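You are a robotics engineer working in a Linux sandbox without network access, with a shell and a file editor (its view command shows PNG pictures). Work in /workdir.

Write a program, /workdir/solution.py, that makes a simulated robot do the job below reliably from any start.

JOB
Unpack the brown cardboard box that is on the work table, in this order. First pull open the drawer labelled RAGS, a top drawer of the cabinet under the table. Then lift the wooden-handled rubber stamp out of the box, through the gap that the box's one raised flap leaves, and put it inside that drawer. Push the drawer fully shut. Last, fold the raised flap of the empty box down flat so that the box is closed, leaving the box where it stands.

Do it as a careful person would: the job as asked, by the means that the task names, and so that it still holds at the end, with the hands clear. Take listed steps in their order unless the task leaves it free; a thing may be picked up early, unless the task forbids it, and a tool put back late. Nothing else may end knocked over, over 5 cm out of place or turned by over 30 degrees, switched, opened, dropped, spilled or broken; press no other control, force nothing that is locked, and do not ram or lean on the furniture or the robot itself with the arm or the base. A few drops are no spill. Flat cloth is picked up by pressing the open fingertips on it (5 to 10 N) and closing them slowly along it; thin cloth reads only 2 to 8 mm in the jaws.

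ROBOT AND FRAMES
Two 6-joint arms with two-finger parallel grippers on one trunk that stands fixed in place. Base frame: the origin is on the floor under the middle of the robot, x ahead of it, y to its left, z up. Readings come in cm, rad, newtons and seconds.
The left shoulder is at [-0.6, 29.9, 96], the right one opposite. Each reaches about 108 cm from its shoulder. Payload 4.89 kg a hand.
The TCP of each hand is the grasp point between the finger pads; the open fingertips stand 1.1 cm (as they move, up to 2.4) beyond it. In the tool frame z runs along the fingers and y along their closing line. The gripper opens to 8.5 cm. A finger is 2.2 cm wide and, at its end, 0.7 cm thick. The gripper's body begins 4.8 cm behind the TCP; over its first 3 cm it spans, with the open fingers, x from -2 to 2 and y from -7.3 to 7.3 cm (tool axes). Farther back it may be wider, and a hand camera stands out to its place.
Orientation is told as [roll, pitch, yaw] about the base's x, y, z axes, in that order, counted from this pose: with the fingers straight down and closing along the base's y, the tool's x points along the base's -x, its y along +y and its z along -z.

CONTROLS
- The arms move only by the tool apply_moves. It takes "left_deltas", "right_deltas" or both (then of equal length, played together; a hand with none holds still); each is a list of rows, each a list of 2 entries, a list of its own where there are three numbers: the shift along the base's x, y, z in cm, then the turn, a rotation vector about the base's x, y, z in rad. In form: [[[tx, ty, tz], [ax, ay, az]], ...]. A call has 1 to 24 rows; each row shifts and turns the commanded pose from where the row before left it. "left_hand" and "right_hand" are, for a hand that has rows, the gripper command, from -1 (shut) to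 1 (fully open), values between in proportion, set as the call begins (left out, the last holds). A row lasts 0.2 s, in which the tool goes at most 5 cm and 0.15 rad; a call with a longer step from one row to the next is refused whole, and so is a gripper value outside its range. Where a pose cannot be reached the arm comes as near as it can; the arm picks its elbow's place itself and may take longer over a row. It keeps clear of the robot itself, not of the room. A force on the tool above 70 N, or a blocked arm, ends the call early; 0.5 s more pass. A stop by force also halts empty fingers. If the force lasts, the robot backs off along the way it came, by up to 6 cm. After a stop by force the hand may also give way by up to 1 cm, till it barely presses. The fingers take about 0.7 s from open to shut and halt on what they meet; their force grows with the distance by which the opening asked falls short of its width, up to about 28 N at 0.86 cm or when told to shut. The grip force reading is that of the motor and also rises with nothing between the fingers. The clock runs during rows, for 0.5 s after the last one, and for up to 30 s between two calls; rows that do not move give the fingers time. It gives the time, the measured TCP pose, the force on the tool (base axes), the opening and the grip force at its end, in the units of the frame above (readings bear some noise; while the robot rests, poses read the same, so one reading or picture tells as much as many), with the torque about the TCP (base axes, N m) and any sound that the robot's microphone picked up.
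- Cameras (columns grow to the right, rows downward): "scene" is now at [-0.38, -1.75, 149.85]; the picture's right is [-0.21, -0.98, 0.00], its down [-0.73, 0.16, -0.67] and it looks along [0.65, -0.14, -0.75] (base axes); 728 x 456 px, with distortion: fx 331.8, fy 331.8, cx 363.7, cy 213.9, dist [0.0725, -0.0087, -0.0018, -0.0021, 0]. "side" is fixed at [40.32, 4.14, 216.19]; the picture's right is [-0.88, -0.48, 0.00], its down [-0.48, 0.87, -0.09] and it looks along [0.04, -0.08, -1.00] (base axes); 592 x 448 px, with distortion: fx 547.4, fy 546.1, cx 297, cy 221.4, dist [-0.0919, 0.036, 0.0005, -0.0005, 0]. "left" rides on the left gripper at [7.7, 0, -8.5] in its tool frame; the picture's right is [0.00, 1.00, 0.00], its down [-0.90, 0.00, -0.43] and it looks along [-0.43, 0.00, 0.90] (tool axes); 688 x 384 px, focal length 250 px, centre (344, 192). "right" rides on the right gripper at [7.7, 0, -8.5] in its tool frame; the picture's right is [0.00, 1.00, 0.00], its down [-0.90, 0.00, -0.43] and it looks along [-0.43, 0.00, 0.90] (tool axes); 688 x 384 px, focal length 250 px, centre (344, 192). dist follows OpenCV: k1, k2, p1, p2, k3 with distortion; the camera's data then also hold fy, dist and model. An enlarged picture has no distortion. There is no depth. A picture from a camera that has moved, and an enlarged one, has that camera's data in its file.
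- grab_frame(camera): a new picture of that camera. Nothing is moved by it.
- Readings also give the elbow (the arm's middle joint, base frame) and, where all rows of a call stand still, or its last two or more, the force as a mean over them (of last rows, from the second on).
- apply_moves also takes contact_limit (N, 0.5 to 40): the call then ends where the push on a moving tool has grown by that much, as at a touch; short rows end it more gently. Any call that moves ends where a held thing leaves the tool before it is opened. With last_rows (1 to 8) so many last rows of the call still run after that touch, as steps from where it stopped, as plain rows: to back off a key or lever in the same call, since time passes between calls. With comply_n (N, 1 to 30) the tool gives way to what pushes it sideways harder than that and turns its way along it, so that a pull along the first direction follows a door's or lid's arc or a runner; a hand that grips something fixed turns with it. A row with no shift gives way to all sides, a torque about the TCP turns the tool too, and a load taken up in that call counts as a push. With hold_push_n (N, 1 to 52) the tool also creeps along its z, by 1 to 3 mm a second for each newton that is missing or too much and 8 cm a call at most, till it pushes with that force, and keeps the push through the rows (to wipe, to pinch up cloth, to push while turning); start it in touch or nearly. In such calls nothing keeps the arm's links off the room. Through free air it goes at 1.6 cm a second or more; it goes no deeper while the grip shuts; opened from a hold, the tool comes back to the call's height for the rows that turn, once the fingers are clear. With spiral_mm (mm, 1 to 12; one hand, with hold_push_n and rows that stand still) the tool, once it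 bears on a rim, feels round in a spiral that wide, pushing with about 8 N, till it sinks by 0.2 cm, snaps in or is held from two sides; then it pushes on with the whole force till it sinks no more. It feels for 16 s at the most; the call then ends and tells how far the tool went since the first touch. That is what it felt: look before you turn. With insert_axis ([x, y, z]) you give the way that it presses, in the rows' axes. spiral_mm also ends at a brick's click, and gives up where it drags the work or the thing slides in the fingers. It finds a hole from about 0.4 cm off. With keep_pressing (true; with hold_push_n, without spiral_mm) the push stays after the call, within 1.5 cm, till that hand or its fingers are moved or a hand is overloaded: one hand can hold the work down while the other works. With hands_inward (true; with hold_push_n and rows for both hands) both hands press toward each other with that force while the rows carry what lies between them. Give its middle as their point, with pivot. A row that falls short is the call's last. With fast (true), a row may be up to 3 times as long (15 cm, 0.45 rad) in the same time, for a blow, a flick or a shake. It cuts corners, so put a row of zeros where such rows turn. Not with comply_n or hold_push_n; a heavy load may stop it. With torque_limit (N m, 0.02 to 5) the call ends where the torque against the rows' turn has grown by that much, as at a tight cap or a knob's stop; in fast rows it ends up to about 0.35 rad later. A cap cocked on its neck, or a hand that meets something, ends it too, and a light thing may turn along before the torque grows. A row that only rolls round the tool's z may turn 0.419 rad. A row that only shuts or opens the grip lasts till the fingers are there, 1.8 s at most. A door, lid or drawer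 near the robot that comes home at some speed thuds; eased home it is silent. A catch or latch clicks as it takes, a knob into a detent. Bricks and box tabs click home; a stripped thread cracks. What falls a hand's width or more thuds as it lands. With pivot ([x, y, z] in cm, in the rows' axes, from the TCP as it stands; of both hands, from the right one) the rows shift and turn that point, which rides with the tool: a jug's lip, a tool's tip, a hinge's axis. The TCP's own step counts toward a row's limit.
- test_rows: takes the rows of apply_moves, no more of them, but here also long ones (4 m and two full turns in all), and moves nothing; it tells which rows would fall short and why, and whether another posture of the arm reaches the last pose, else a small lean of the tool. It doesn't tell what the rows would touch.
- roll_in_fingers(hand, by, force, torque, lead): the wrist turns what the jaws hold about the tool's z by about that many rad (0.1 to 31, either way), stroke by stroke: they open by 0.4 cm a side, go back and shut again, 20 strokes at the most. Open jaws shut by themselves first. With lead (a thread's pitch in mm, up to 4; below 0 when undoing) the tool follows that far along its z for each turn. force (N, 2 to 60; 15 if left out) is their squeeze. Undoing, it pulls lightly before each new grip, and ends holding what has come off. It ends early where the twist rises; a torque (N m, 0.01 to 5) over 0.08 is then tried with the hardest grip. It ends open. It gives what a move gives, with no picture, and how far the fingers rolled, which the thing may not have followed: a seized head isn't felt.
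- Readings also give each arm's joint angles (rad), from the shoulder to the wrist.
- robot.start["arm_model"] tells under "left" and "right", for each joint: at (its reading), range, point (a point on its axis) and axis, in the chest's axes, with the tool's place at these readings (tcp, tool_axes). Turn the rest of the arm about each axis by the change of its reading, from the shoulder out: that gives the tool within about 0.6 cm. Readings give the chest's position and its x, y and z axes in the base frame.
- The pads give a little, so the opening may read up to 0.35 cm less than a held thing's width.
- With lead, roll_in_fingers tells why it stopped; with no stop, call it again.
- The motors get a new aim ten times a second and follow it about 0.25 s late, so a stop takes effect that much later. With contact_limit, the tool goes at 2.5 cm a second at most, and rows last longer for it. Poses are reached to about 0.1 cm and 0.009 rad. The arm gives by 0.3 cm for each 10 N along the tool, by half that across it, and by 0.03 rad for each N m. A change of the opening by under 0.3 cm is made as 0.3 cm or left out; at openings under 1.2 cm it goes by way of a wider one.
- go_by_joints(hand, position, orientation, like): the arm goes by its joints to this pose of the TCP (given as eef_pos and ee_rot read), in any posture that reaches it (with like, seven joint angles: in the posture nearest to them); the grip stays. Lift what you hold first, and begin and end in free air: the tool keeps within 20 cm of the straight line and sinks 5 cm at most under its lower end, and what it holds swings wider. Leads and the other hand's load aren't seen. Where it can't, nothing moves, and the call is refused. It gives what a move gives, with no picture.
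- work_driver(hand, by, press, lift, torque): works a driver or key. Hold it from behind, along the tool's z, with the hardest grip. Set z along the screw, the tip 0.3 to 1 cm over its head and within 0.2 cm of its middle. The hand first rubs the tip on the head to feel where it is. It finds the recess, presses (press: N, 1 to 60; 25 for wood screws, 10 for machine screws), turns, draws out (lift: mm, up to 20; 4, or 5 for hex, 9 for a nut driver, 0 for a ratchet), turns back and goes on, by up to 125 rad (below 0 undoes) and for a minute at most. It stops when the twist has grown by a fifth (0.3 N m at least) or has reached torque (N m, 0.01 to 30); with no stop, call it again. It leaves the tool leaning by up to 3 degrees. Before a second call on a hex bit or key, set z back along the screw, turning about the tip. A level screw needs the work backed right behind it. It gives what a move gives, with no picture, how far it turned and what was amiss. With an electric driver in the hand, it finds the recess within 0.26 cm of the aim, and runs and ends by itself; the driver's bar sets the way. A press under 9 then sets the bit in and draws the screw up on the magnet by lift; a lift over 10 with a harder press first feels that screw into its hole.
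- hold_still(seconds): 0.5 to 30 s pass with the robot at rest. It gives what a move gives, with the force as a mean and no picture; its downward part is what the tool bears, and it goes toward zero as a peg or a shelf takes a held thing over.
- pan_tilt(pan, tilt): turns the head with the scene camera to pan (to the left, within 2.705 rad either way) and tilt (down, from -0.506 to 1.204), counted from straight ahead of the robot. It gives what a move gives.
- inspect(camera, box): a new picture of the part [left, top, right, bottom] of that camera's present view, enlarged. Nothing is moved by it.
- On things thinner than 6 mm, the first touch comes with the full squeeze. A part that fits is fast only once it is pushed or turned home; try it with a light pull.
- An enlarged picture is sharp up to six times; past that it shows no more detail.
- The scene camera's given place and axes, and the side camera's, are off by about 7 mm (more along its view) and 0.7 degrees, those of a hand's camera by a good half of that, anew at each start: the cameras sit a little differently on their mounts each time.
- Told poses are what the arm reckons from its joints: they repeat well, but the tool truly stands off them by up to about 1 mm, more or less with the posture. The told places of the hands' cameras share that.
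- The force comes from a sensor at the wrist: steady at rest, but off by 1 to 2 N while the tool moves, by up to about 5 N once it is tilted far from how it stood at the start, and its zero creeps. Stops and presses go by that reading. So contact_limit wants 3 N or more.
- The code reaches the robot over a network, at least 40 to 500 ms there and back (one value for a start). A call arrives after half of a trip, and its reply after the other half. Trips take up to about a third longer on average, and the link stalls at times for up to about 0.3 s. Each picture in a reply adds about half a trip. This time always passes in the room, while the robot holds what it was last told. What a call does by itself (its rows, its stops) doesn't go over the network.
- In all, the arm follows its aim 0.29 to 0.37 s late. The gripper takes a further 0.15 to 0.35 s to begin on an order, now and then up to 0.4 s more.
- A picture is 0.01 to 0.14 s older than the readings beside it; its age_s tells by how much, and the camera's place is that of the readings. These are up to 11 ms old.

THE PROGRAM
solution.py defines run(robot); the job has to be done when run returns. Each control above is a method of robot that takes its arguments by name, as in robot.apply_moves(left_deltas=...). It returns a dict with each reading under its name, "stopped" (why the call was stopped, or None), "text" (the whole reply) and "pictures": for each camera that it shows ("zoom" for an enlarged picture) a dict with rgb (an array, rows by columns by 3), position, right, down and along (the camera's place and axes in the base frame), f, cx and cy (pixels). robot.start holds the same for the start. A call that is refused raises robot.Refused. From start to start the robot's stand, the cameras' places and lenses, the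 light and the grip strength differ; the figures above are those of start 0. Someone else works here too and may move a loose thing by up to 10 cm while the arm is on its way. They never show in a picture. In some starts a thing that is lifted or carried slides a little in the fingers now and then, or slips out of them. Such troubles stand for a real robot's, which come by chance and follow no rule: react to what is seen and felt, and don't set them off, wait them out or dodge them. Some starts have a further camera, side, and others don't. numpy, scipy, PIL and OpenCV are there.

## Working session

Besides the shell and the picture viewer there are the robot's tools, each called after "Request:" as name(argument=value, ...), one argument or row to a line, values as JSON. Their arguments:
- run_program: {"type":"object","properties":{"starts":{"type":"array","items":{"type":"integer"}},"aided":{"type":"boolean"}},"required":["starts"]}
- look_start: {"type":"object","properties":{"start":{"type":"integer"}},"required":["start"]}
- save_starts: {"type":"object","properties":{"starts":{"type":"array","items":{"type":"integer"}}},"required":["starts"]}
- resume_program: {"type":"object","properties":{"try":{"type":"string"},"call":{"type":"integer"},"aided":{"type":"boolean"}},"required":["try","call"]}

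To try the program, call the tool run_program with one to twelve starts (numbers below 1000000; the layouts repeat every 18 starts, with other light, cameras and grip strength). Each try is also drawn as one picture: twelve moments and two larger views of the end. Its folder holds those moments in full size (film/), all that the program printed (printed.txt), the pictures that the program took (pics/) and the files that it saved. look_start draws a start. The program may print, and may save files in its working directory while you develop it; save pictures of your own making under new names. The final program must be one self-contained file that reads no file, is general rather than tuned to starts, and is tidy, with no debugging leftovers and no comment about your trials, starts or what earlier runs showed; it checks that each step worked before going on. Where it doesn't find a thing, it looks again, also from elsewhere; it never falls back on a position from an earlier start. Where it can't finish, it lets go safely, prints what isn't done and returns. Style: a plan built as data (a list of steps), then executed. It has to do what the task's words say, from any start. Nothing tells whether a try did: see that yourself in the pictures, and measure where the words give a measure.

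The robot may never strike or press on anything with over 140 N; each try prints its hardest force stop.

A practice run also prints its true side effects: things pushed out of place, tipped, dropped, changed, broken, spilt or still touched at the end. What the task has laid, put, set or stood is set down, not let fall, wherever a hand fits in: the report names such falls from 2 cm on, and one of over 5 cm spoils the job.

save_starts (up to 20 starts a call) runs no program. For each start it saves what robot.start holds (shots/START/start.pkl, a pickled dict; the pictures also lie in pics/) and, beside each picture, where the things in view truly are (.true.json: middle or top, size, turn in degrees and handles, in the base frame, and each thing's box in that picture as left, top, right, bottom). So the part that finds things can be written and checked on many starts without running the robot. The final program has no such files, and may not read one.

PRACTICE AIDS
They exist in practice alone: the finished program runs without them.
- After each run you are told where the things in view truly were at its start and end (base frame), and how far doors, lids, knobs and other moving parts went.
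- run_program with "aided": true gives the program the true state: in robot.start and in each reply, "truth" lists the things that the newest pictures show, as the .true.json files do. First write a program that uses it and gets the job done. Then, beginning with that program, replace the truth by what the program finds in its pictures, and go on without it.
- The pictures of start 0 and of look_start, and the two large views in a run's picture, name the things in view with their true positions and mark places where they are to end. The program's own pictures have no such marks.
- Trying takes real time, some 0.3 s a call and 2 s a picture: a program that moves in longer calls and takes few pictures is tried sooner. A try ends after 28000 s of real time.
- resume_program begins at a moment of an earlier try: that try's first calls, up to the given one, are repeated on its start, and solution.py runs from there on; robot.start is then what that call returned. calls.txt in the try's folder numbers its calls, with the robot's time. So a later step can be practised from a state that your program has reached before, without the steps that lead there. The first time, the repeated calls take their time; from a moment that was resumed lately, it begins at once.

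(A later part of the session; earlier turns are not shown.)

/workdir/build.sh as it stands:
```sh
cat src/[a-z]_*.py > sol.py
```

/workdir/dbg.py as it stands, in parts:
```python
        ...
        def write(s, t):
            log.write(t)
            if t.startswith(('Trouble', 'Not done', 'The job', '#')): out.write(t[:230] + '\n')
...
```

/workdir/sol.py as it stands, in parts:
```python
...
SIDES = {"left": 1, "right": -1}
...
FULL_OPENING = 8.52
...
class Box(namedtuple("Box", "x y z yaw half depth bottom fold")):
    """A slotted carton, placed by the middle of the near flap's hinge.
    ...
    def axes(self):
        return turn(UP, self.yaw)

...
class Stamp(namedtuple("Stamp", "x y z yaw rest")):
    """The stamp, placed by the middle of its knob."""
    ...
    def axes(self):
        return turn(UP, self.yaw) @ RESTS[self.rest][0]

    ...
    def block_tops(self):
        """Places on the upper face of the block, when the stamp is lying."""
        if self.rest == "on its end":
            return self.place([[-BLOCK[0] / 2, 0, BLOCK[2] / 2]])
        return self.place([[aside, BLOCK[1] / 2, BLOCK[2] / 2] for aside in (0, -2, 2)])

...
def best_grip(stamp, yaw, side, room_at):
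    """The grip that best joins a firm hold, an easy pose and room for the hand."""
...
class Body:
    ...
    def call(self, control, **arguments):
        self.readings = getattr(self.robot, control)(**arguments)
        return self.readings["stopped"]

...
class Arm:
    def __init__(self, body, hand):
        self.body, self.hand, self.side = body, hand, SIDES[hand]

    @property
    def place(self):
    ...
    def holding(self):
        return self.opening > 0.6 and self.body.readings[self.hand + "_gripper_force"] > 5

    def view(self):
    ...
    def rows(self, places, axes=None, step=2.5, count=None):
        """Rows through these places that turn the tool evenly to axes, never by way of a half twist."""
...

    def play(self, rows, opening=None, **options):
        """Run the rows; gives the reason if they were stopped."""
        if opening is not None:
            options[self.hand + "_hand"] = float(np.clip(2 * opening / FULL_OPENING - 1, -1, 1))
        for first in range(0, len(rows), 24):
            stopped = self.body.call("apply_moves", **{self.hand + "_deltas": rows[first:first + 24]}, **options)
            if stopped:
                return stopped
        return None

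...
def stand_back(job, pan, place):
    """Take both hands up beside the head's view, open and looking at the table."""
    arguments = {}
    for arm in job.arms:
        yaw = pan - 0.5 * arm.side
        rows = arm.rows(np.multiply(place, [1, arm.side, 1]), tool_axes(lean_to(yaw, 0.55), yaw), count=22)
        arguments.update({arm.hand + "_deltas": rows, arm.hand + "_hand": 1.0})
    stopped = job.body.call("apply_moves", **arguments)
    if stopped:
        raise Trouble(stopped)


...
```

```bash
cd /workdir; cat src/a_head.py src/c_box.py
```

```text
"""Unpack the box: open the RAGS drawer, move the stamp into it, shut it, fold the flap down.

Lengths are in cm and angles in rad, in the robot's base frame unless a name says otherwise.
"""
from collections import namedtuple
from functools import partial
from itertools import product

import cv2
import numpy as np
from scipy.ndimage import map_coordinates
from scipy.optimize import minimize
from scipy.spatial.transform import Rotation

LABEL = "RAGS"
UP = np.array([0.0, 0.0, 1.0])
SIDES = {"left": 1, "right": -1}

# The gripper, in its tool frame.
FULL_OPENING = 8.52
TOOL_DOWN = np.diag([-1.0, 1.0, -1.0])
CAMERA_PLACE = np.array([7.7, 0.0, -8.5])
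CAMERA_AXES = np.array([[0.0, 1.0, 0.0], [-0.903, 0.0, -0.43], [-0.43, 0.0, 0.903]])
TIP_NEAR_EDGE = np.array([1.1, 0.0, 0.9])
TIP_FAR_EDGE = np.array([-0.8, 0.0, 0.9])


class Trouble(Exception):
    """A step did not work."""


# ---------------------------------------------------------------- geometry

def unit(v):
    v = np.asarray(v, float)
    return v / np.linalg.norm(v, axis=-1, keepdims=True)


def turn(axis, angle):
    return Rotation.from_rotvec(np.asarray(axis, float) * angle).as_matrix()


def heading(yaw):
    return np.array([np.cos(yaw), np.sin(yaw), 0.0])


def lean_to(yaw, angle):
    """The direction that is that angle off straight down, towards the heading yaw."""
    return np.sin(angle) * heading(yaw) - np.cos(angle) * UP


def swing(z):
    """The shortest turn from straight down to z."""
    axis = np.cross(-UP, z)
    return turn(axis / (np.linalg.norm(axis) + 1e-12), np.arctan2(np.linalg.norm(axis), -z[2]))


def tool_axes(z, twist):
    """The tool's axes as columns: fingers along z, twisted from having the camera towards the robot."""
    return swing(z) @ turn(UP, twist) @ TOOL_DOWN


def twist_of(axes):
    level = swing(axes[:, 2]).T @ axes @ TOOL_DOWN
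    return np.arctan2(level[1, 0], level[0, 0])


def line(a, b, count):
    return np.linspace(np.asarray(a, float), np.asarray(b, float), count)


def grid(*ranges):
    return np.stack(np.meshgrid(*ranges, indexing="ij"), -1).reshape(-1, len(ranges))


def span(half, step):
    count = int(round(half / step))
    return np.arange(-count, count + 1) * step


def climb(score, start, steps, rounds=2):
    """The parameters near start with the highest score, and that score."""
    best, steps = np.asarray(start, float), np.asarray(steps, float)
    size = len(best)
    for scale in 0.5 ** np.arange(rounds):
        simplex = np.vstack([np.zeros(size), np.eye(size) * scale])
        found = minimize(lambda d: -score(best + d * steps), simplex[0], method="Nelder-Mead",
                         options={"initial_simplex": simplex, "xatol": 0.03, "fatol": np.inf,
                                  "maxfev": 120 * size, "adaptive": True})
        best = best + found.x * steps
    return best, -found.fun


# ---------------------------------------------------------------- pictures

def blur(image, sigma):
    return cv2.GaussianBlur(np.asarray(image, np.float32), (0, 0), sigma)


def disc(size):
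    return cv2.getStructuringElement(cv2.MORPH_ELLIPSE, (int(size) | 1, int(size) | 1))


def blobs(mask):
    """The mask's connected parts as arrays of (column, row), the largest first."""
    count, labels, stats, _ = cv2.connectedComponentsWithStats(mask.astype(np.uint8))
    order = 1 + np.argsort(-stats[1:count, cv2.CC_STAT_AREA])
    return [np.argwhere(labels == k)[:, ::-1] for k in order[:40]]


def white_of(picture):
    """The colour that this camera gives to the room's bright grey surfaces."""
    pixels = picture["rgb"][::3, ::3].reshape(-1, 3).astype(float)
    level = pixels.sum(1)
    return np.median(pixels[level >= np.percentile(level, 65)], axis=0)


def mount_error(pictures):
    """Where a hand's camera sits off its told place (its own axes), as far as its open fingertips tell."""
    first = pictures[0]
    red = blur(np.max([p["rgb"][..., 0] for p in pictures], axis=0), 0.8)
    near, far = (CAMERA_AXES @ (edge - CAMERA_PLACE) for edge in (TIP_NEAR_EDGE, TIP_FAR_EDGE))
    top, left = int(first["cy"] + 0.03 * first["f"]), int(first["cx"] - 0.52 * first["f"])
    zone = red[top:int(top + 0.44 * first["f"]), left:int(left + 1.04 * first["f"])]
    dark = zone < np.percentile(zone, [10, 60]).mean()
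    tips = blobs(cv2.morphologyEx(dark.astype(np.uint8), cv2.MORPH_OPEN, np.ones((5, 5), np.uint8)))[:2]
    if len(tips) < 2:
        return np.zeros(3)
    one, other = sorted(tips, key=lambda tip: tip[:, 0].mean())
    inner = np.array([one[:, 0].max() + 0.5, other[:, 0].min() - 0.5]) + left
    row = (one[:, 1].min() + other[:, 1].min()) / 2 - 0.5 + top
    depth = first["f"] * FULL_OPENING / max(inner[1] - inner[0], 1.0)
    error = np.array([(first["cx"] - inner.mean()) * depth / first["f"],
                      near[1] - (row - first["cy"]) * (depth + near[2] - far[2]) / first["f"],
                      far[2] - depth])
    return error if np.linalg.norm(error) < 2.2 else np.zeros(3)


class View:
    """An undistorted, colour-balanced picture together with its camera."""

    def __init__(self, picture, white, error=None):
        self.axes = np.array([picture["right"], picture["down"], picture["along"]], float)
        self.place = np.asarray(picture["position"], float)
        self.f = float(picture["f"])
        self.centre = np.array([picture["cx"], picture["cy"]], float)
        rgb = np.ascontiguousarray(picture["rgb"])
        if picture.get("dist") is not None:
            told = np.array([[self.f, 0, self.centre[0]], [0, picture.get("fy", self.f), self.centre[1]], [0, 0, 1]])
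            ideal = np.array([[self.f, 0, self.centre[0]], [0, self.f, self.centre[1]], [0, 0, 1]])
            rgb = cv2.undistort(rgb, told, np.asarray(picture["dist"], float), None, ideal)
        self.rgb = (rgb / white).astype(np.float32)
        self.grey = self.rgb.mean(2)
        self.limits = np.array(self.grey.shape[::-1]) - 3.0
        self.edge_maps = {}
        if error is not None:
            self.place = self.place + error @ self.axes
            tip = CAMERA_AXES @ (TIP_NEAR_EDGE + [0, 0, 1.3] - CAMERA_PLACE) - error
            self.limits[1] = min(self.limits[1], self.centre[1] + self.f * tip[1] / tip[2] - 2)

    def project(self, points):
        local = (np.asarray(points) - self.place) @ self.axes.T
        return self.centre + self.f * local[..., :2] / np.maximum(local[..., 2:], 0.5)

    def rays(self, pixels):
        flat = (np.asarray(pixels, float) - self.centre) / self.f
        return unit(np.concatenate([flat, np.ones_like(flat[..., :1])], -1) @ self.axes)

    def at_height(self, pixels, z):
        rays = self.rays(pixels)
        return self.place + rays * (z - self.place[2]) / rays[..., 2:]

    def pixels_per_cm(self, point):
        return self.f / np.linalg.norm(point - self.place)

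    def sample(self, image, points):
        pixels = self.project(points)
        return map_coordinates(image, [pixels[..., 1], pixels[..., 0]], order=1)

    def darkness(self, width):
        """1 on dark things up to width pixels across, else 0."""
        grey = blur(self.grey, width / 12)
        around = cv2.morphologyEx(grey, cv2.MORPH_CLOSE, np.ones((int(width) | 1,) * 2, np.uint8))
        return np.clip((0.76 - grey / np.maximum(around, 0.2)) / 0.15, 0, 1)

    def cardboard(self):
        """1 on brown, -1 on other colours, 0 where it is too dark to tell."""
        red, green, blue = cv2.split(blur(self.rgb, 0.7))
        brown = np.clip(((red - blue) / (red + blue + 0.02) - 0.13) / 0.04, -1, 1)
        brown[green - blue < 0.25 * (red - blue)] = -1
        return brown * np.where(brown > 0, 1, np.clip((self.grey - 0.3) / 0.15, 0, 1))

    def edges(self, sigma):
        """Each pixel's edge as a complex number: strength up to 1, twice the normal's angle."""
        if sigma not in self.edge_maps:
            level = np.log(blur(self.rgb, 0.8) + 0.06)
            slope = cv2.Sobel(level, cv2.CV_32F, 1, 0) / 8 + 1j * cv2.Sobel(level, cv2.CV_32F, 0, 1) / 8
            edge = (slope ** 2).mean(2) / ((np.abs(slope) ** 2).mean(2) + 0.03 ** 2)
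            self.edge_maps[sigma] = blur(edge.real, sigma) + 1j * blur(edge.imag, sigma)
        return self.edge_maps[sigma]

    def edge_along(self, points, tangents):
        """What edges gives for clear edges that run through these points along these tangents."""
        step = self.project(points + 0.05 * tangents) - self.project(points)
        normal = step[..., 1] - 1j * step[..., 0]
        return (normal / (np.abs(normal) + 1e-9)) ** 2

    def edge_match(self, points, tangents, sigma):
        return (self.sample(self.edges(sigma), points) * np.conj(self.edge_along(points, tangents))).real

    def cover(self, evidence, solids):
        """The sum of evidence (a map at half size) under these convex solids."""
        mask = np.zeros(evidence.shape, np.uint8)
        for corners in solids:
            outline = np.clip((self.project(corners) - 0.5) / 2, -2000, 2000)
            cv2.fillConvexPoly(mask, cv2.convexHull(np.round(outline * 16).astype(np.int32)), 255, cv2.LINE_AA, 4)
        return float(np.vdot(mask.astype(np.float32), evidence)) / 255


def crossing(views, pixels):
    """The point nearest to the rays through one pixel of each view."""
    across = [np.eye(3) - np.outer(ray, ray) for ray in map(View.rays, views, pixels)]
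    return np.linalg.solve(sum(across), sum(a @ view.place for a, view in zip(across, views)))


# ---------------------------------------------------------------- the box

CARD_THICKNESS = 0.35


class Box(namedtuple("Box", "x y z yaw half depth bottom fold")):
    """A slotted carton, placed by the middle of the near flap's hinge.

    yaw is the way from that hinge to the back, half is half the hinge's length, bottom is the
    level it stands on, and fold is the flap's angle: 0 when it stands upright, a quarter turn
    when it lies flat on the box. All four flaps are half as long as the box is deep.
    """

    @property
    def hinge(self):
        return np.array(self[:3])

    @property
    def axes(self):
        return turn(UP, self.yaw)

    @property
    def height(self):
        return self.z - self.bottom

    @property
    def flap(self):
        return self.depth / 2

    @property
    def gap_half(self):
        return self.half - self.flap

    @property
    def gap_depth(self):
        return self.flap - CARD_THICKNESS

    @property
    def gap_middle(self):
        return self.place([self.gap_depth / 2, 0, 0])

    @property
    def gap_corners(self):
        """The corners of the gap, a little within its rim."""
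        return self.place(grid([0.4, self.gap_depth - 0.2], [0.5 - self.gap_half, self.gap_half - 0.5], [0.0]))

    def place(self, local):
        return self.hinge + np.asarray(local, float) @ self.axes.T

    def local(self, points):
        return (points - self.hinge) @ self.axes

    def on_flap(self, radius, fold, off=0.0):
        """In the box's axes: a point that far from the hinge and off the flap's outer face."""
        return np.array([radius * np.sin(fold) - off * np.cos(fold), 0, radius * np.cos(fold) + off * np.sin(fold)])

    def solids(self):
        side, end = np.array([0, self.half, 0]), self.on_flap(self.flap, self.fold)
        body = grid([0, self.depth], [-self.half, self.half], [-self.height, 0])
        return [self.place(body), self.place([side, -side, end + side, end - side])]

    def top_edges(self):
        """The edges that show from above, as pairs of ends in the box's axes."""
        end = self.on_flap(self.flap, self.fold)
        edges = [([self.flap, -self.half, 0.2], [self.flap, self.half, 0.2]),
                 ([self.flap, -self.gap_half, 0.2], [self.flap, self.gap_half, 0.2]),
                 ([self.depth, -self.half, 0], [self.depth, self.half, 0]),
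                 (end - [0, self.half, 0], end + [0, self.half, 0])]
        for s in (-1, 1):
            edges += [([0.5, s * self.gap_half, -0.3], [self.flap, s * self.gap_half, -0.3]),
                      ([0, s * self.half, 0], [self.depth, s * self.half, 0]),
                      ([0, s * self.half, 0], end + [0, s * self.half, 0])]
        return np.array(edges, float)


def box_score(views, weights):
    maps = [cv2.resize(view.cardboard(), None, fx=0.5, fy=0.5, interpolation=cv2.INTER_AREA) for view in views]

    def score(box):
        solids = box.solids()
        return sum(weight * view.cover(evidence, solids) for view, evidence, weight in zip(views, maps, weights))
    return score


def plausible(box):
    return 7 < box.flap < box.half - 2 < 40 and 4 < box.height < 30 and abs(box.yaw) < 0.8 and -1.2 < box.fold < 1.7


def find_box(views, yaw):
    """The carton whose outline covers the brown in all views, or None."""
    parts = [blobs(cv2.morphologyEx((view.cardboard() > 0).astype(np.uint8), cv2.MORPH_OPEN, disc(7)))[:2]
             for view in views]
    best_miss, middle, size = 8.0, None, None
    for choice in product(*parts):
        if min(map(len, choice)) < 1500:
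            continue
        pixels = [part.mean(0) for part in choice]
        point = crossing(views, pixels)
        miss = max(np.linalg.norm(view.project(point) - pixel) / view.pixels_per_cm(point)
                   for view, pixel in zip(views, pixels))
        if miss < best_miss:
            best_miss, middle = miss, point
            size = np.ptp(choice[0][:, 0]) / views[0].pixels_per_cm(point)
    if middle is None:
        return None
    score = box_score(views, [0.3] + [1.0] * (len(views) - 1))
    fits = [climb(lambda p: score(Box(*p)) if plausible(Box(*p)) else -1e9,
                  [*(middle - 0.15 * size * heading(yaw)), yaw, 0.45 * size, depth * size, middle[2] - 0.3 * size, 0.0],
                  [2, 2, 2, 0.08, 2, 3, 2, 0.15], rounds=3) for depth in (0.5, 0.7)]
    box = Box(*max(fits, key=lambda fit: fit[1])[0])
    return box if plausible(box) else None


def follow_box(box, views):
    """The same carton where the views now show it, with its flap as it now stands."""
    score = box_score(views, [1.0] * len(views))

    def moved(p):
        return box._replace(x=p[0], y=p[1], yaw=p[2], fold=p[3])

    fits = [climb(lambda p: score(moved(p)), [box.x, box.y, box.yaw, box.fold + more], [2, 2, 0.08, 0.15])
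            for more in (0.0, -0.35)]
    return moved(max(fits, key=lambda fit: fit[1])[0])


def top_match(box, views, sigma):
    """How well the carton's upper edges lie on those in views from above."""
    ends = box.place(box.top_edges())
    points = np.linspace(ends[:, 0], ends[:, 1], 24)[1:-1]
    tangents = np.broadcast_to(unit(ends[:, 1] - ends[:, 0]), points.shape)
    return np.mean([view.edge_match(points, tangents, sigma).mean() for view in views])


def refine_box(box, views, free):
    """Adjust the free measures till the carton's upper edges match the views. Also gives that match."""
    steps = np.array([{"yaw": 0.04, "fold": 0.08}.get(name, 1.0) for name in free])

    def match(trial, sigma):
        return top_match(trial, views, sigma) if plausible(trial) else -1.0

    def climbed(start, sigma):
        def trial(values):
            return start._replace(**dict(zip(free, values)))
        return trial(climb(lambda p: match(trial(p), sigma), [getattr(start, n) for n in free], steps * sigma / 10)[0])

    box = climbed(box, 8)
    for sigma in (4, 1.5):
        for wider in (-1, 1) if "half" in free else (0,):
            box = max((box._replace(y=box.y + aside, half=box.half + wider * aside) for aside in span(5, 0.08)),
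                      key=lambda trial: match(trial, sigma))
        box = climbed(box, sigma)
    return box, match(box, 1.5)
```

```bash
cd /workdir; ls runs/021_start2; grep -n "" runs/021_start2/log.txt | sed -n 30,90p | cut -c1-260; cat runs/021_start2/calls.txt | sed -n 55,70p
```

```text
calls.txt
film
film.png
log.txt
pics
pics.pkl
printed.txt
solution.py
30:  t=46.2 apply r n=8 {'right_hand': 0.1} at [73.39, -6.05, 115.96] [-0.002, 0.0, 2.159] F [0.1, 0.4, 0.0] op 4.73 
31:   pic 11 grab_frame {'camera': 'right'}
32:  t=47.8 apply r n=3 {'right_hand': 0.1} at [73.37, -6.07, 108.95] [0.0, 0.0, 2.166] F [0.3, -0.1, -0.2] op 4.73 
33:   pic 12 grab_frame {'camera': 'right'}
34:stamp [74.07, -5.98, 100.76, 0.0] upright 0.47
35:grip [[74.06, -5.98, 100.96], [0.05, 0.0, -1.0]] 2.16 4.7 0.43
36:  t=57.8 apply r n=1 {'right_hand': 0.1} at [73.39, -6.07, 109.06] [0.0, 0.002, 2.166] F [0.1, 0.1, 0.0] op 4.73 
37:  t=59.8 apply r n=6 {} at [73.88, -6.05, 104.45] [-0.04, 0.028, 2.159] F [-0.1, 0.2, -0.1] op 4.73 
38:  t=62.5 apply r n=10 {'contact_limit': 4} at [74.12, -5.93, 100.93] [-0.04, 0.028, 2.159] F [0.4, 0.3, 0.1] op 4.73 
39:  t=65.3 apply r n=7 {'right_hand': -1.0} at [74.12, -5.93, 100.94] [-0.04, 0.028, 2.159] F [0.5, -0.1, 0.4] op 3.05 
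40:  t=66.7 apply r n=3 {'contact_limit': 8} at [74.0, -5.97, 101.96] [-0.052, 0.026, 2.157] F [0.2, 0.0, -1.1] op 3.05 
41:  t=68.7 apply r n=6 {'contact_limit': 8} at [73.4, -6.09, 103.64] [0.003, 0.002, 1.578] F [0.1, 0.0, -0.7] op 3.05 
42:  t=73.8 apply r n=22 {'contact_limit': 8} at [73.37, -6.11, 114.25] [0.002, 0.002, 1.569] F [0.1, 0.1, -1.0] op 3.05 
43:  t=76.8 apply r n=11 {} at [73.41, -6.1, 106.24] [0.002, 0.002, 1.569] F [0.0, 0.0, -0.2] op 3.05 
44:  t=78.6 apply r n=5 {'contact_limit': 6} at [72.95, -5.01, 104.63] [-0.004, -0.002, 2.161] F [-0.2, 0.0, -0.5] op 3.05 
45:  t=80.8 apply r n=7 {'contact_limit': 6} at [72.99, -5.02, 105.67] [0.002, -0.475, 1.84] F [-1.5, 1.8, -2.0] op 3.05 
46:  t=83.3 apply r n=7 {'right_hand': -0.06} at [72.99, -5.01, 105.66] [0.002, -0.473, 1.841] F [-1.6, 1.8, -1.8] op 3.96 
47:  t=85.0 hold_ r n=0 {'seconds': 1} at [72.99, -5.01, 105.66] [0.002, -0.473, 1.841] F [-1.4, 1.9, -1.8] op 3.96 
48:   TRUE stamp{'centre': [72.3, -3.8, 98.5], 'yaw': -16.0, 'tilt': 0, 'handles': [[72.3, -3.8, 100.7]]}
49:   pic 13 grab_frame {'camera': 'right'}
50:# upset [72.3, -3.8, 98.5] -16.0 0
51:Trouble trying to upset: staged drop
52:  t=87.0 apply r n=5 {'contact_limit': 8} at [73.2, -5.93, 107.42] [0.002, -0.473, 1.841] F [-1.9, 1.8, -1.9] op 3.96 
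53:  t=88.6 apply r n=4 {'contact_limit': 8} at [73.41, -6.04, 108.76] [0.002, -0.004, 1.841] F [0.1, 0.3, -0.5] op 3.96 
54:  t=91.1 apply r n=8 {} at [72.43, -6.08, 128.49] [-0.338, 0.089, 1.826] F [0.1, 0.7, -0.1] op 3.96 
55:  t=92.5 apply r n=3 {} at [68.39, -12.06, 128.5] [-0.349, 0.0, 1.575] F [0.1, 1.1, -0.2] op 3.96 
56:   pic 14 grab_frame {'camera': 'right'}
57:  t=94.5 apply r n=5 {} at [73.38, -1.99, 128.6] [-0.351, 0.002, 1.565] F [0.2, 0.7, 0.0] op 3.96 
58:   pic 15 grab_frame {'camera': 'right'}
59:box [66.94, -6.07, 105.71, -0.0, 18.22, 26.6, 94.21, -0.12] 0.5
60:  t=97.8 apply r n=8 {'right_hand': 0.1} at [73.43, -6.15, 115.93] [0.002, -0.002, 2.168] F [0.0, 0.0, -0.1] op 4.68 
61:   pic 16 grab_frame {'camera': 'right'}
62:  t=99.5 apply r n=3 {'right_hand': 0.1} at [73.48, -6.03, 109.03] [-0.002, 0.002, 2.166] F [0.3, 0.6, 0.1] op 4.68 
63:   pic 17 grab_frame {'camera': 'right'}
64:stamp [72.4, -3.88, 101.06, 2.88] upright 0.45
65:grip [[72.52, -3.98, 101.95], [-0.13, 0.11, -0.98]] 1.85 4.2 0.4
66:  t=104.5 apply r n=3 {'right_hand': -0.01} at [73.39, -6.15, 109.03] [-0.002, 0.002, 1.845] F [0.2, 0.3, -0.4] op 4.15 
67:  t=106.5 apply r n=6 {} at [73.0, -4.3, 105.34] [0.101, -0.143, 1.84] F [-0.2, 0.3, -0.6] op 4.15 
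68:  t=109.2 apply r n=10 {'contact_limit': 4} at [72.46, -4.02, 101.95] [0.101, -0.143, 1.84] F [-0.4, 0.3, 0.2] op 4.15 
69:  t=111.8 apply r n=7 {'right_hand': -1.0} at [72.46, -4.02, 101.97] [0.101, -0.143, 1.84] F [-0.9, 0.4, 0.6] op 3.12 
70:  t=113.0 apply r n=2 {'contact_limit': 8} at [72.7, -4.11, 102.91] [0.101, -0.143, 1.84] F [-1.0, 0.6, -1.5] op 3.12 
71:  t=114.8 apply r n=5 {'contact_limit': 8} at [73.31, -6.02, 103.74] [-0.002, -0.005, 1.576] F [0.0, 0.4, -1.0] op 3.12 
72:Trouble trying to lift the stamp out of the box: the stamp has slipped out of the fingers
73:  t=116.5 apply r n=5 {'contact_limit': 8} at [73.33, -6.03, 105.69] [-0.002, -0.005, 1.578] F [0.1, 0.4, -1.0] op 3.07 
74:  t=118.7 apply r n=7 {'contact_limit': 8} at [73.43, -6.14, 108.66] [-0.002, -0.005, 1.578] F [-0.1, 0.5, -1.1] op 3.12 
75:  t=121.1 apply r n=8 {} at [72.48, -6.14, 128.51] [-0.344, 0.007, 1.569] F [0.3, 0.9, -0.9] op 3.12 
76:  t=122.5 apply r n=3 {} at [68.35, -12.04, 128.47] [-0.351, -0.002, 1.569] F [0.6, 0.8, -0.2] op 3.12 
77:   TRUE stamp{'centre': [69.7, -12.1, 125.3], 'yaw': -34.0, 'tilt': 26, 'handles': [[68.8, -12.0, 127.2]]}
78:   pic 18 grab_frame {'camera': 'right'}
79:  t=124.5 apply r n=5 {} at [73.45, -2.1, 128.62] [-0.351, 0.0, 1.574] F [0.4, 0.4, -0.3] op 3.12 
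80:   TRUE stamp{'centre': [74.9, -2.2, 125.3], 'yaw': -34.0, 'tilt': 26, 'handles': [[73.9, -2.1, 127.3]]}
81:   pic 19 grab_frame {'camera': 'right'}
82:box [66.98, -6.03, 105.71, -0.0, 18.22, 26.6, 94.21, -0.12] 0.38
83:  t=127.9 apply r n=8 {'right_hand': 0.1} at [73.46, -6.0, 115.92] [0.002, 0.0, 2.164] F [0.0, 0.2, 0.1] op 4.73 
84:   TRUE stamp{'centre': [70.0, -5.9, 98.5], 'yaw': 74.0, 'tilt': 0, 'handles': [[70.0, -5.9, 100.7]]}
85:   pic 20 grab_frame {'camera': 'right'}
86:  t=129.6 apply r n=3 {'right_hand': 0.1} at [73.48, -6.12, 109.04] [0.004, 0.0, 2.162] F [-0.2, 0.0, -0.2] op 4.73 
87:   pic 21 grab_frame {'camera': 'right'}
88:stamp [70.03, -5.96, 100.86, 1.31] upright 0.31
89:Trouble trying to find the stamp: the stamp is not in sight
90:  t=135.0 apply r n=8 {} at [72.48, -6.09, 128.42] [-0.297, 0.192, 2.138] F [0.5, 0.6, -0.9] op 4.73 
55 104.5 s apply_moves
56 106.5 s apply_moves
57 109.2 s apply_moves
58 111.8 s apply_moves
59 113.0 s apply_moves
60 114.8 s apply_moves
61 116.5 s apply_moves
62 118.7 s apply_moves
63 121.1 s apply_moves
64 122.5 s apply_moves
65 122.6 s grab_frame
66 124.5 s apply_moves
67 124.7 s grab_frame
68 127.9 s apply_moves
69 128.1 s grab_frame
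70 129.6 s apply_moves
```

```bash
cd /workdir; grep -n "" runs/021_start2/log.txt | sed -n 90,135p | cut -c1-220; cat lg2.py; cat t_s3.py; cat t_g2.py; cat show.py
```

```text
90:  t=135.0 apply r n=8 {} at [72.48, -6.09, 128.42] [-0.297, 0.192, 2.138] F [0.5, 0.6, -0.9] op 4.73 
91:  t=136.8 apply r n=5 {} at [69.5, -12.02, 128.56] [-0.347, -0.002, 1.573] F [0.5, 0.6, -0.8] op 4.73 
92:   pic 22 grab_frame {'camera': 'right'}
93:  t=139.0 apply r n=5 {} at [73.46, -2.04, 128.46] [-0.354, 0.003, 1.573] F [0.4, 1.0, -0.2] op 4.73 
94:   pic 23 grab_frame {'camera': 'right'}
95:box [66.95, -6.07, 105.71, -0.0, 18.22, 26.6, 94.21, -0.12] 0.51
96:  t=144.1 apply r n=17 {'right_hand': 0.1} at [78.27, -9.07, 109.93] [0.003, -0.001, -0.005] F [0.0, 0.8, 0.0] op 4.73 
97:   pic 24 grab_frame {'camera': 'right'}
98:  t=145.7 apply r n=3 {'right_hand': 0.1} at [78.45, -3.09, 109.57] [0.002, 0.002, 0.003] F [0.0, 0.3, -0.6] op 4.73 
99:   pic 25 grab_frame {'camera': 'right'}
100:stamp [69.9, -5.99, 100.66, 1.35] upright 0.47
101:grip [[70.77, -6.48, 101.98], [-0.26, 0.0, -0.97]] 2.37 3.9 0.12
102:  t=150.5 apply r n=5 {'right_hand': -1.0} at [73.46, -6.14, 119.08] [0.004, 0.0, 0.003] F [0.3, 0.1, -0.6] op 0.0 
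103:  t=155.5 apply r n=21 {} at [59.6, -5.97, 117.2] [0.002, 0.0, 0.003] F [0.4, 0.6, -0.7] op 0.0 
104:  t=157.5 apply r n=6 {} at [73.36, -6.08, 119.07] [0.004, 0.0, 0.003] F [0.3, 0.0, -0.1] op 0.0 
105:Trouble trying to get at the stamp: the flap was in the way
106:  t=159.1 apply r n=4 {} at [72.33, -6.11, 128.4] [-0.005, -0.347, 0.004] F [0.4, 0.5, -0.8] op 0.0 
107:  t=162.6 apply r n=14 {} at [68.42, -12.12, 128.61] [-0.352, -0.003, 1.567] F [0.9, 1.0, -1.2] op 0.0 
108:   TRUE  flap{'centre': [62.3, -6.0, 110.5], 'handles': [[58.2, -6.0, 114.8]], 'pivot': [66.8, -6.0, 105.7]}
109:   pic 26 grab_frame {'camera': 'right'}
110:  t=164.7 apply r n=5 {} at [73.41, -2.07, 128.51] [-0.351, 0.0, 1.571] F [0.2, 0.0, -0.5] op 0.0 
111:   pic 27 grab_frame {'camera': 'right'}
112:box [66.97, -6.06, 105.71, -0.0, 18.22, 26.6, 94.21, -0.75] 0.47
113:  t=167.9 apply r n=8 {'right_hand': 0.1} at [73.44, -6.12, 116.0] [0.002, 0.0, 2.164] F [0.3, 0.5, -0.2] op 4.73 
114:   pic 28 grab_frame {'camera': 'right'}
115:  t=169.6 apply r n=3 {'right_hand': 0.1} at [73.43, -6.03, 108.99] [0.003, 0.0, 2.164] F [0.3, 0.7, -0.6] op 4.73 
116:   pic 29 grab_frame {'camera': 'right'}
117:stamp [70.12, -5.96, 100.86, 1.31] upright 0.49
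118:grip [[70.91, -5.54, 102.26], [-0.24, 0.09, -0.97]] 0.91 3.9 0.31
119:  t=175.2 apply r n=11 {'right_hand': -0.08} at [73.41, -6.03, 108.99] [0.002, 0.0, 0.906] F [0.3, 0.3, -0.6] op 3.91 
120:  t=177.0 apply r n=5 {} at [71.81, -5.84, 105.72] [0.243, 0.082, 0.918] F [0.2, 0.1, -0.3] op 3.91 
121:  t=180.0 apply r n=11 {'contact_limit': 4} at [70.9, -5.48, 102.31] [0.245, 0.082, 0.918] F [0.1, 0.1, -0.2] op 3.91 
122:  t=182.6 apply r n=7 {'right_hand': -1.0} at [70.91, -5.49, 102.31] [0.25, 0.075, 0.918] F [-0.2, 0.4, -0.2] op 3.05 
123:  t=183.7 apply r n=2 {'contact_limit': 8} at [71.14, -5.62, 103.17] [0.244, 0.082, 0.918] F [-0.1, 0.2, -1.6] op 3.05 
124:  t=186.1 apply r n=8 {'contact_limit': 8} at [73.47, -6.03, 103.72] [0.002, 0.0, 1.575] F [0.1, 0.5, -1.4] op 3.05 
125:  t=191.1 apply r n=21 {'contact_limit': 8} at [73.48, -6.03, 114.2] [0.002, 0.0, 1.572] F [0.2, 0.2, -1.4] op 3.05 
126:  t=193.1 apply r n=6 {} at [72.43, -6.04, 128.56] [-0.354, 0.002, 1.571] F [0.8, 0.5, -1.7] op 3.05 
127:  t=195.8 apply r n=10 {} at [48.56, -4.52, 128.38] [-0.351, 0.0, 1.569] F [0.9, 0.8, -1.5] op 3.05 
128:  t=198.8 apply r n=11 {} at [48.58, -4.5, 103.46] [-0.002, 0.0, 2.164] F [0.6, 0.5, -0.8] op 3.05 
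129:  t=201.0 apply r n=7 {} at [48.5, -4.51, 86.43] [0.0, 0.0, 2.163] F [0.4, 0.5, -0.9] op 3.05 
130:  t=204.4 apply r n=24 {'contact_limit': 3.5} at [48.56, -4.49, 83.59] [0.0, 0.0, 2.163] F [0.7, 0.3, 1.2] op 3.05 stopped in row 13 (right hand): the force on the tool changed by as much as was asked; the
131:  t=205.6 apply r n=24 {'contact_limit': 3.5} at [48.56, -4.5, 83.57] [0.0, 0.0, 2.163] F [-0.1, 0.5, 0.6] op 3.05 stopped in row 3 (right hand): the force on the tool changed by as much as was asked; the 
132:  t=208.3 apply r n=7 {'right_hand': 0.23} at [48.54, -4.55, 83.53] [0.0, 0.0, 2.163] F [0.1, 0.2, -0.6] op 5.28 
133:  t=210.3 apply r n=6 {} at [48.51, -4.59, 97.49] [0.0, 0.0, 2.163] F [0.5, -0.1, -0.8] op 5.28 
134:  t=212.1 apply r n=5 {} at [48.59, -0.49, 97.38] [0.0, -0.004, 1.572] F [-0.1, 0.2, -1.2] op 5.28 
135:   TRUE stamp{'centre': [49.6, -4.0, 79.9], 'yaw': 149.0, 'tilt': 5, 'handles': [[49.4, -4.0, 82.0]]}
import sys,re
for d in sys.argv[1:]:
    print('==',d);on=0;last=''
    for l in open(f'runs/{d}/log.txt'):
        l=l.strip().replace("'",'')
        if 'staged' in l or 'slipped' in l or 'held thing' in l:
            if not on: print(last)
            on=1
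        if l.startswith('TRUE stamp'):
            last='TRUE '+re.sub(r'centre: \[.*?\], |handles: ','',l[10:])
            if on: print(last)
        if not on: continue
        if l.startswith('drag'): print(l[:130]);k=2
        if l.startswith('grip'): print('  '+l[:90])
        if 'contact_limit: 4}' in l or 'contact_limit: 6}' in l: print('     ',re.sub(r'apply . n=\d+ |contact_limit: |F \[.*?\]|t=\S+','',l)[:95])
        if l.startswith('Trouble') and 'far from' not in l: print('  T',l.split(':')[1][:40])
        if l.startswith('flap left'): break
from t_s2 import *
from multiprocessing import Pool
import io,contextlib
cv2.setNumThreads(1)
def one(d):
    out=[];seen=set()
    for n,(views,box,T,l) in enumerate(groups(d)):
        key=(round(T.x),round(T.y),round(views[-1].axes[0,1]),len(views))
        if key in seen: continue
        seen.add(key)
        if len(views)==4 and T.z>90: a=(views[1:],box.place([box.flap/2+3,0,.4-box.height]),(9,13),1.6 if n==0 else .2,box.gap_corners);k='gap' if abs(views[-1].axes[0,1])<.9 else 'under'
        elif len(views)==2 and T.z>90: a=(views,box.place([box.flap,0,0]),(box.flap,box.half),.4);k='lid'
        elif len(views)==2: a=(views,np.array([T.x,T.y,75.7]),(4,4),2.4);k='placed'
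        else: a=(views[2:],np.array([box.x-18.3,box.y+1.5,75.7]),(9,18),.8);k='drawer'
        b=io.StringIO()
        with contextlib.redirect_stdout(b):
            try: find_stamp(*a)
            except Trouble: pass
        l=b.getvalue();p=np.array(json.loads(l[6:l.index(']')+1]));e=p-T[:4];e[3]=(e[3]+np.pi/2)%np.pi-np.pi/2
        out.append((k,l[l.index(']')+2:].strip(),np.round(e,1).tolist(),d[5:]))
    return out
if __name__=='__main__':
    R=sum(Pool(8).map(one,[f'runs/{r}_start{s}' for r in('018','019') for s in(0,2,3,4)]),[])
    for k in ('gap','under','placed','lid','drawer'):
        good=[r for r in R if r[0]==k and np.abs(r[2][:2]).max()<.6];bad=[r for r in R if r[0]==k and r not in good]
        for rest in ('upright','side'):
            g=[r for r in good if rest in r[1]]
            if g: print(k,rest,'good',sorted(float(r[1].split()[-1]) for r in g),'mean err',np.mean([r[2] for r in g],0),'max',np.abs([r[2] for r in g]).max(0))
        print(k,'bad',[(r[1],r[3]) if k in('gap','under') else r[1][-4:] for r in bad])
from sol import *
import time
np.set_printoptions(precision=2,suppress=True,linewidth=200)
def B(bx,by,f=-.8): return Box(bx+.15,by-.05,105.55,0,18.28,26.68,94.1,f)
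cases=[(61.8,-6,65.8,-12.7,-.59,-1),(66.8,4,73.2,10.5,3.37,1),(61.8,-6,69.4,1.6,3.09,-1),(66.8,-6,70.9,-13.6,.09,-1),(66.8,-6,74.9,1.3,2.96,-1),(56.8,-6,65.3,-14.8,.2,-1),(61.8,-6,64.4,-12.4,5.86,-1),(66.8,4,72.2,11.2,3.59,1),(66.8,-6,76.2,-12.6,.3,-1),(61.8,-6,67.5,-13.1,-.07,-1),(66.8,-6,71.7,-4.1,.28,-1)]
for bx,by,x,y,yaw,side in cases:
    box=B(bx,by);st=Stamp(x,y,96.2,yaw,'on its side')
    t0=time.time();g=best_grip(st,0,side,partial(room_in_box,box,side))
    print('knob',(st.knob-box.gap_middle)[:2],'room',round(g.room,2),'tw',round(np.degrees(twist_of(g.axes))),g.opening,round(time.time()-t0,1),end=' ')
    p,q=best_pull(st,box,side);tip=lambda p:(p.place+2.4*p.axes[:,2]-box.gap_middle)[:2]
    print('hook',tip(p),p.axes[:2,2],round(np.degrees(twist_of(p.axes))),round(p.room,2),'->',tip(q),q.axes[:2,2],round(q.room,2))
box=B(61.8,-6)
for x in (-2,-1.3,-.7,0,.7,1.3,2):
    print(x,[ (lambda g:(round(float(g.room),2),round(g.opening,1)))(best_grip(Stamp(*(box.gap_middle+[x,y,-9.35]),0,'on its side'),0,-1,partial(room_in_box,box,-1))) for y in(-2,-1,0,1,2)])
box=B(61.8,-6,-.12)
for dx in(-.1,0,.1,.2,.4): g=best_grip(Stamp(69+dx,-6,100.7,0,'upright'),0,-1,partial(room_in_box,box,-1));print(g.place,g.axes[:,2],np.degrees(twist_of(g.axes)),g.room)
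import sys,pickle,numpy as np,cv2
def sheet(ims,out='/tmp/a.png',cols=3,w=None):
    if w: ims=[cv2.resize(i,(w,int(i.shape[0]*w/i.shape[1])),interpolation=cv2.INTER_AREA) for i in ims]
    ims=[i if i.ndim==3 else np.dstack([i]*3) for i in ims]
    H=max(i.shape[0] for i in ims);W=max(i.shape[1] for i in ims)
    M=np.zeros(((len(ims)+cols-1)//cols*H,cols*W,3),np.uint8)
    for k,i in enumerate(ims): M[k//cols*H:k//cols*H+i.shape[0],k%cols*W:k%cols*W+i.shape[1]]=i
    cv2.imwrite(out,M[:,:,::-1])
def gam(i,g=.5): return (255*(i/255.)**g).astype(np.uint8)
```

```bash
cd /workdir; python lg2.py 021_start6 | head -30; grep -n "upset\|^box\|^stamp" runs/021_start6/log.txt | head; sed -n 1,32p runs/021_start6/log.txt | cut -c1-170 | grep -v pic; grep -c . runs/021_start6/calls.txt; grep -n hold_still runs/021_start6/calls.txt; cat src/b_drawer.py | sed -n 1,45p
```

```text
== 021_start6
TRUE {yaw: -8.0, tilt: 89, [[70.8, -14.7, 96.2]]}
  T  staged drop
  T  the stamp is not in sight
  grip [[69.77, -13.72, 97.77], [-0.18, -0.31, -0.93]] 1.53 6.3 -2.6
  T  the flap was in the way
  grip [[72.47, -13.69, 97.65], [-0.08, -0.46, -0.88]] 1.64 6.3 -1.2
drag [[73.46, -11.72, 99.22], [0.08, -0.46, -0.88], [75.07, -3.76, 99.42], [0.24, 0.09, -0.97]] 1.57 -0.03
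       {4} at [73.31, -10.54, 101.45] [-0.089, 0.48, 1.541]  op 0.0 stopped in row 7 (right hand): th
TRUE {yaw: -8.0, tilt: 89, [[70.8, -14.7, 96.2]]}
  grip [[72.27, -13.71, 97.65], [-0.08, -0.46, -0.88]] 1.64 6.3 -1.2
drag [[73.27, -11.75, 99.22], [0.08, -0.46, -0.88], [74.98, -3.78, 99.42], [0.24, 0.09, -0.97]] 1.57 -0.13
       {4} at [73.03, -10.43, 101.73] [-0.091, 0.483, 1.548]  op 0.0 stopped in row 5 (right hand): t
TRUE {yaw: -8.0, tilt: 89, [[70.7, -14.7, 96.2]]}
  grip [[72.33, -13.7, 97.65], [-0.08, -0.46, -0.88]] 1.64 6.3 -1.2
drag [[73.33, -11.73, 99.22], [0.08, -0.46, -0.88], [74.94, -3.77, 99.42], [0.24, 0.09, -0.97]] 1.57 -0.03
       {4} at [73.13, -10.63, 101.52] [-0.085, 0.477, 1.55]  op 0.0 stopped in row 7 (right hand): th
  grip [[72.25, -13.7, 97.65], [-0.08, -0.46, -0.88]] 1.64 6.3 -1.19
drag [[73.25, -11.74, 99.22], [0.08, -0.46, -0.88], [74.96, -3.78, 99.42], [0.24, 0.09, -0.97]] 1.57 -0.13
       {4} at [73.1, -10.56, 101.59] [-0.091, 0.476, 1.545]  op 0.0 stopped in row 6 (right hand): th
  grip [[71.64, -13.79, 97.35], [-0.08, -0.46, -0.88]] 1.53 4.7 -1.06
drag [[73.22, -11.64, 98.82], [0.08, -0.46, -0.88], [74.83, -3.68, 99.02], [0.24, 0.09, -0.97]] 1.57 -0.22
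       {4} at [72.97, -10.14, 101.7] [-0.093, 0.482, 1.546]  op 0.0 stopped in row 4 (right hand): th
28:box [66.83, -6.27, 105.52, 0.0, 18.21, 26.59, 94.42, -0.12] 0.53
33:stamp [73.98, -6.06, 100.87, 0.0] upright 0.46
49:# upset [71.1, -12.5, 96.2] -8.0 89
50:Trouble trying to upset: staged drop
58:box [66.81, -6.25, 105.52, -0.01, 18.21, 26.59, 94.32, -0.09] 0.5
63:stamp [71.16, -15.1, 96.4, -0.08] on its side 0.31
70:box [66.79, -6.24, 105.52, -0.01, 18.21, 26.59, 94.32, -0.09] 0.49
75:stamp [70.64, -14.99, 96.2, 6.18] on its side 0.4
87:box [66.85, -6.2, 105.52, -0.0, 18.21, 26.59, 94.32, -0.78] 0.49
92:stamp [71.19, -15.14, 96.6, -0.12] on its side 0.37
  t=5.2 apply r n=22 {'left_hand': 1.0, 'right_hand': 1.0} at [30.08, -28.91, 130.15] [0.0, -0.553, 0.499] F [-0.1, -0.1, 0.4] op 8.52 
  t=6.4 pan_t r n=0 {'pan': 0.0, 'tilt': 0.8} at [30.09, -28.93, 130.15] [0.002, -0.552, 0.497] F [-0.6, 0.2, 1.2] op 8.52 
   TRUE stamp{'centre': [74.0, -6.0, 98.5], 'yaw': 0.0, 'tilt': 0, 'handles': [[74.0, -6.0, 100.7]]}
   TRUE  flap{'centre': [66.1, -6.0, 112.2], 'handles': [[65.5, -6.0, 118.2]], 'pivot': [66.8, -6.0, 105.7]}
  t=12.2 apply r n=16 {'right_hand': -0.01} at [43.51, -4.93, 102.61] [-0.55, 0.005, 1.579] F [-0.3, 0.3, 1.1] op 4.24 
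  t=13.2 apply r n=1 {} at [43.49, -4.95, 101.13] [-0.55, 0.002, 1.579] F [-0.1, -0.1, 1.6] op 4.24 
  t=15.4 apply r n=6 {} at [40.91, -4.86, 88.42] [-0.733, 0.004, 1.578] F [0.7, 0.2, 1.8] op 4.24 
  t=17.5 apply r n=5 {} at [53.09, -4.74, 85.56] [-0.735, -0.002, 1.578] F [0.2, 0.6, 1.1] op 4.24 
  t=20.4 apply r n=10 {'contact_limit': 8} at [56.24, -4.73, 81.83] [-0.737, -0.003, 1.576] F [-0.4, 0.5, 1.7] op 4.24 
  t=23.2 apply r n=7 {'comply_n': 3, 'right_hand': -1.0} at [56.05, -4.74, 81.66] [-0.733, -0.005, 1.572] F [-2.9, 1.4, 0.6] op 1.36 
  t=27.0 apply r n=15 {'comply_n': 6} at [34.19, -4.78, 81.68] [-0.733, -0.007, 1.569] F [3.8, 8.2, 1.0] op 1.36 
  t=30.6 apply r n=7 {'right_hand': -0.01} at [34.18, -4.78, 81.68] [-0.731, -0.005, 1.569] F [0.6, 0.8, 1.2] op 4.2 
  t=31.8 apply r n=2 {} at [31.47, -4.98, 84.81] [-0.733, -0.007, 1.569] F [0.2, 1.0, -0.1] op 4.2 
  t=35.8 apply r n=16 {} at [48.46, -9.7, 111.31] [-0.002, 0.005, 1.574] F [-0.5, -0.3, 0.6] op 4.2 
  t=38.2 apply r n=7 {} at [47.43, -9.72, 127.54] [-0.347, 0.004, 1.572] F [-0.4, -0.1, 0.7] op 4.2 
  t=40.8 apply r n=9 {} at [68.21, -12.2, 127.39] [-0.349, -0.005, 1.572] F [-0.1, -0.5, 1.2] op 4.2 
  t=43.0 apply r n=5 {} at [73.2, -2.31, 127.54] [-0.351, -0.004, 1.571] F [0.0, 0.4, 0.4] op 4.2 
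box [66.83, -6.27, 105.52, 0.0, 18.21, 26.59, 94.42, -0.12] 0.53
  t=46.7 apply r n=8 {'right_hand': 0.1} at [73.3, -6.19, 115.76] [0.004, 0.002, 2.169] F [-0.8, 0.0, 0.3] op 4.72 
  t=48.3 apply r n=3 {'right_hand': 0.1} at [73.31, -6.32, 108.8] [0.005, 0.002, 2.169] F [0.1, -0.2, 0.4] op 4.72 
138
41:41 84.7 s hold_still
# ---------------------------------------------------------------- the drawer

class Handle(namedtuple("Handle", "x y z yaw half")):
    """A level U-shaped handle: the middle of its bar, the way into the cabinet, half its length."""

    @property
    def middle(self):
        return np.array(self[:3])

    @property
    def inward(self):
        return heading(self.yaw)

    @property
    def along(self):
        return heading(self.yaw + np.pi / 2)

    def pulled(self, distance):
        return Handle(*(self.middle - distance * self.inward), self.yaw, self.half)

    def points(self):
        end = self.along * self.half
        legs = [line(s * end + self.inward, s * end + 3 * self.inward, 6) for s in (-1, 1)]
        return self.middle + np.vstack([line(-0.9 * end, 0.9 * end, 12)] + legs)


def handle_candidates(view):
    """The two ends of the bar of each wide, dark, U-shaped thing in the head's picture."""
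    solid = cv2.morphologyEx((view.darkness(15) > 0.5).astype(np.uint8), cv2.MORPH_OPEN, np.ones((3, 3), np.uint8))
    found = []
    for blob in blobs(solid):
        width, height = np.ptp(blob, axis=0) + 1
        if not (35 < width < 170 and 6 < height < 0.5 * width and len(blob) < 0.65 * width * height):
            continue
        middle = blob[np.abs(blob[:, 0] - blob[:, 0].mean()) < 0.25 * width]
        bar = np.polyfit(middle[:, 0], middle[:, 1], 1)
        if np.std(middle[:, 1] - np.polyval(bar, middle[:, 0])) > 3:
            continue
        columns = blob[np.abs(blob[:, 1] - np.polyval(bar, blob[:, 0])) < 3, 0]
        ends = np.array([columns.min() + 1.5, columns.max() - 1.5])
        found.append(np.column_stack([ends, np.polyval(bar, ends)]))
    return found


def handle_at(view, ends, z):
```

```bash
cd /workdir; python - <<'E'
import re
p='src/f_robot.py';s=open(p).read()
s=s.replace('''        self.body, self.hand, self.side = body, hand, SIDES[hand]
''','''        self.body, self.hand, self.side = body, hand, SIDES[hand]
        self.asked = FULL_OPENING
''')
s=s.replace('''        return self.opening > 0.6 and self.body.readings[self.hand + "_gripper_force"] > 5
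''','''        """Whether something keeps the fingers wider apart than they were told to be."""
        return self.opening > self.asked + 0.6
''')
s=s.replace('''    def play(self, rows, opening=None, **options):
        """Run the rows; gives the reason if they were stopped."""
        if opening is not None:
            options[self.hand + "_hand"] = float(np.clip(2 * opening / FULL_OPENING - 1, -1, 1))
        for first in range(0, len(rows), 24):
            stopped = self.body.call("apply_moves", **{self.hand + "_deltas": rows[first:first + 24]}, **options)
''','''    def order(self, rows, opening):
        """This arm's arguments for apply_moves."""
        if opening is None:
            return {self.hand + "_deltas": rows}
        self.asked = float(min(opening, FULL_OPENING))
        return {self.hand + "_deltas": rows, self.hand + "_hand": 2 * self.asked / FULL_OPENING - 1}

    def play(self, rows, opening=None, **options):
        """Run the rows; gives the reason if they were stopped."""
        for first in range(0, len(rows), 24):
            stopped = self.body.call("apply_moves", **self.order(rows[first:first + 24], opening), **options)
''')
open(p,'w').write(s)
p='src/g_steps.py';s=open(p).read()
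s=s.replace('''        arguments.update({arm.hand + "_deltas": rows, arm.hand + "_hand": 1.0})
''','''        arguments.update(arm.order(rows, FULL_OPENING))
''')
open(p,'w').write(s)
E
sh build.sh
cat > t_m.py <<'E'
from sol import *
from multiprocessing import Pool
cv2.setNumThreads(1)
box=Box(61.95,-6.05,105.55,0,18.28,26.68,94.1,-.8)
def f(a):
    yaw,bx,by=a
    st=Stamp(0,0,96.2,yaw,'on its side'); off=(box.gap_middle+[bx,by,0]-st.block_tops[0])*[1,1,0]
    st=st._replace(x=off[0],y=off[1])
    g=best_grip(st,0,-1,partial(room_in_box,box,-1))
    return ('B' if g.opening==3 else 'k') if g.room>.15 else (('b' if g.opening==3 else '+') if g.room>-.1 else '.')
if __name__=='__main__':
    yaws=np.radians([0,30,60,90,120,180,-30,-60,-90]);xs=[-4,-2.5,-1,0,1,2.5,4];ys=[-4,-3,-2,-1,0,1,2,3,4]
    R=np.array(Pool(8).map(f,list(product(yaws,xs,ys)))).reshape(len(yaws),len(xs),len(ys))
    print('     '+'  '.join(f"{str(np.round(Stamp(0,0,0,y,'on its side').axes[:2,2],1).tolist()).replace(' ',''):>11}" for y in yaws))
    for i,x in enumerate(xs): print(f'{x:5}','    '.join(''.join(R[k,i]) for k in range(len(yaws))))
E
OMP_NUM_THREADS=1 python t_m.py
```

```text
      [0.0,-1.0]   [0.5,-0.9]   [0.9,-0.5]   [1.0,-0.0]    [0.9,0.5]    [0.0,1.0]  [-0.5,-0.9]  [-0.9,-0.5]  [-1.0,-0.0]
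   -4 .........    ......++k    bBbb.+kkk    .........    kkk+.bb..    .........    .........    .....bb..    .........
 -2.5 .......++    ......+kk    bBBBBBkkk    bbbbbbbbb    +kbBBBBbb    +........    .........    .bbBBBBbb    bbbbbbbbb
   -1 ......++k    .....+++k    bBBBBBBBB    bbbbbbbbb    BBBBBBBBb    k+.......    ....b....    BBBBBBBBb    bbbbbbbbb
    0 ......++k    ......+++    bBBBBBBBB    BBBBBBBBB    BBBBBBBBB    k+.......    ....b...+    BBBBBBBBB    BBBBBBBBB
    1 .....+.+k    .......+.    BBbBBBBBb    bbbbbbbbb    BBBBBBBBB    k+.......    ...b.+++k    BBBBBBBBB    bbbbbbbbb
  2.5 ......+++    .........    ..bBBBBBb    bbbbbbbbb    bBBBBBB..    k+.......    ..b...+kk    bBBBBBBkk    bbbbbbbbb
    4 .........    .........    .....bb..    .........    bBbb.....    .........    ......++k    bBbb++kkk    .........
```

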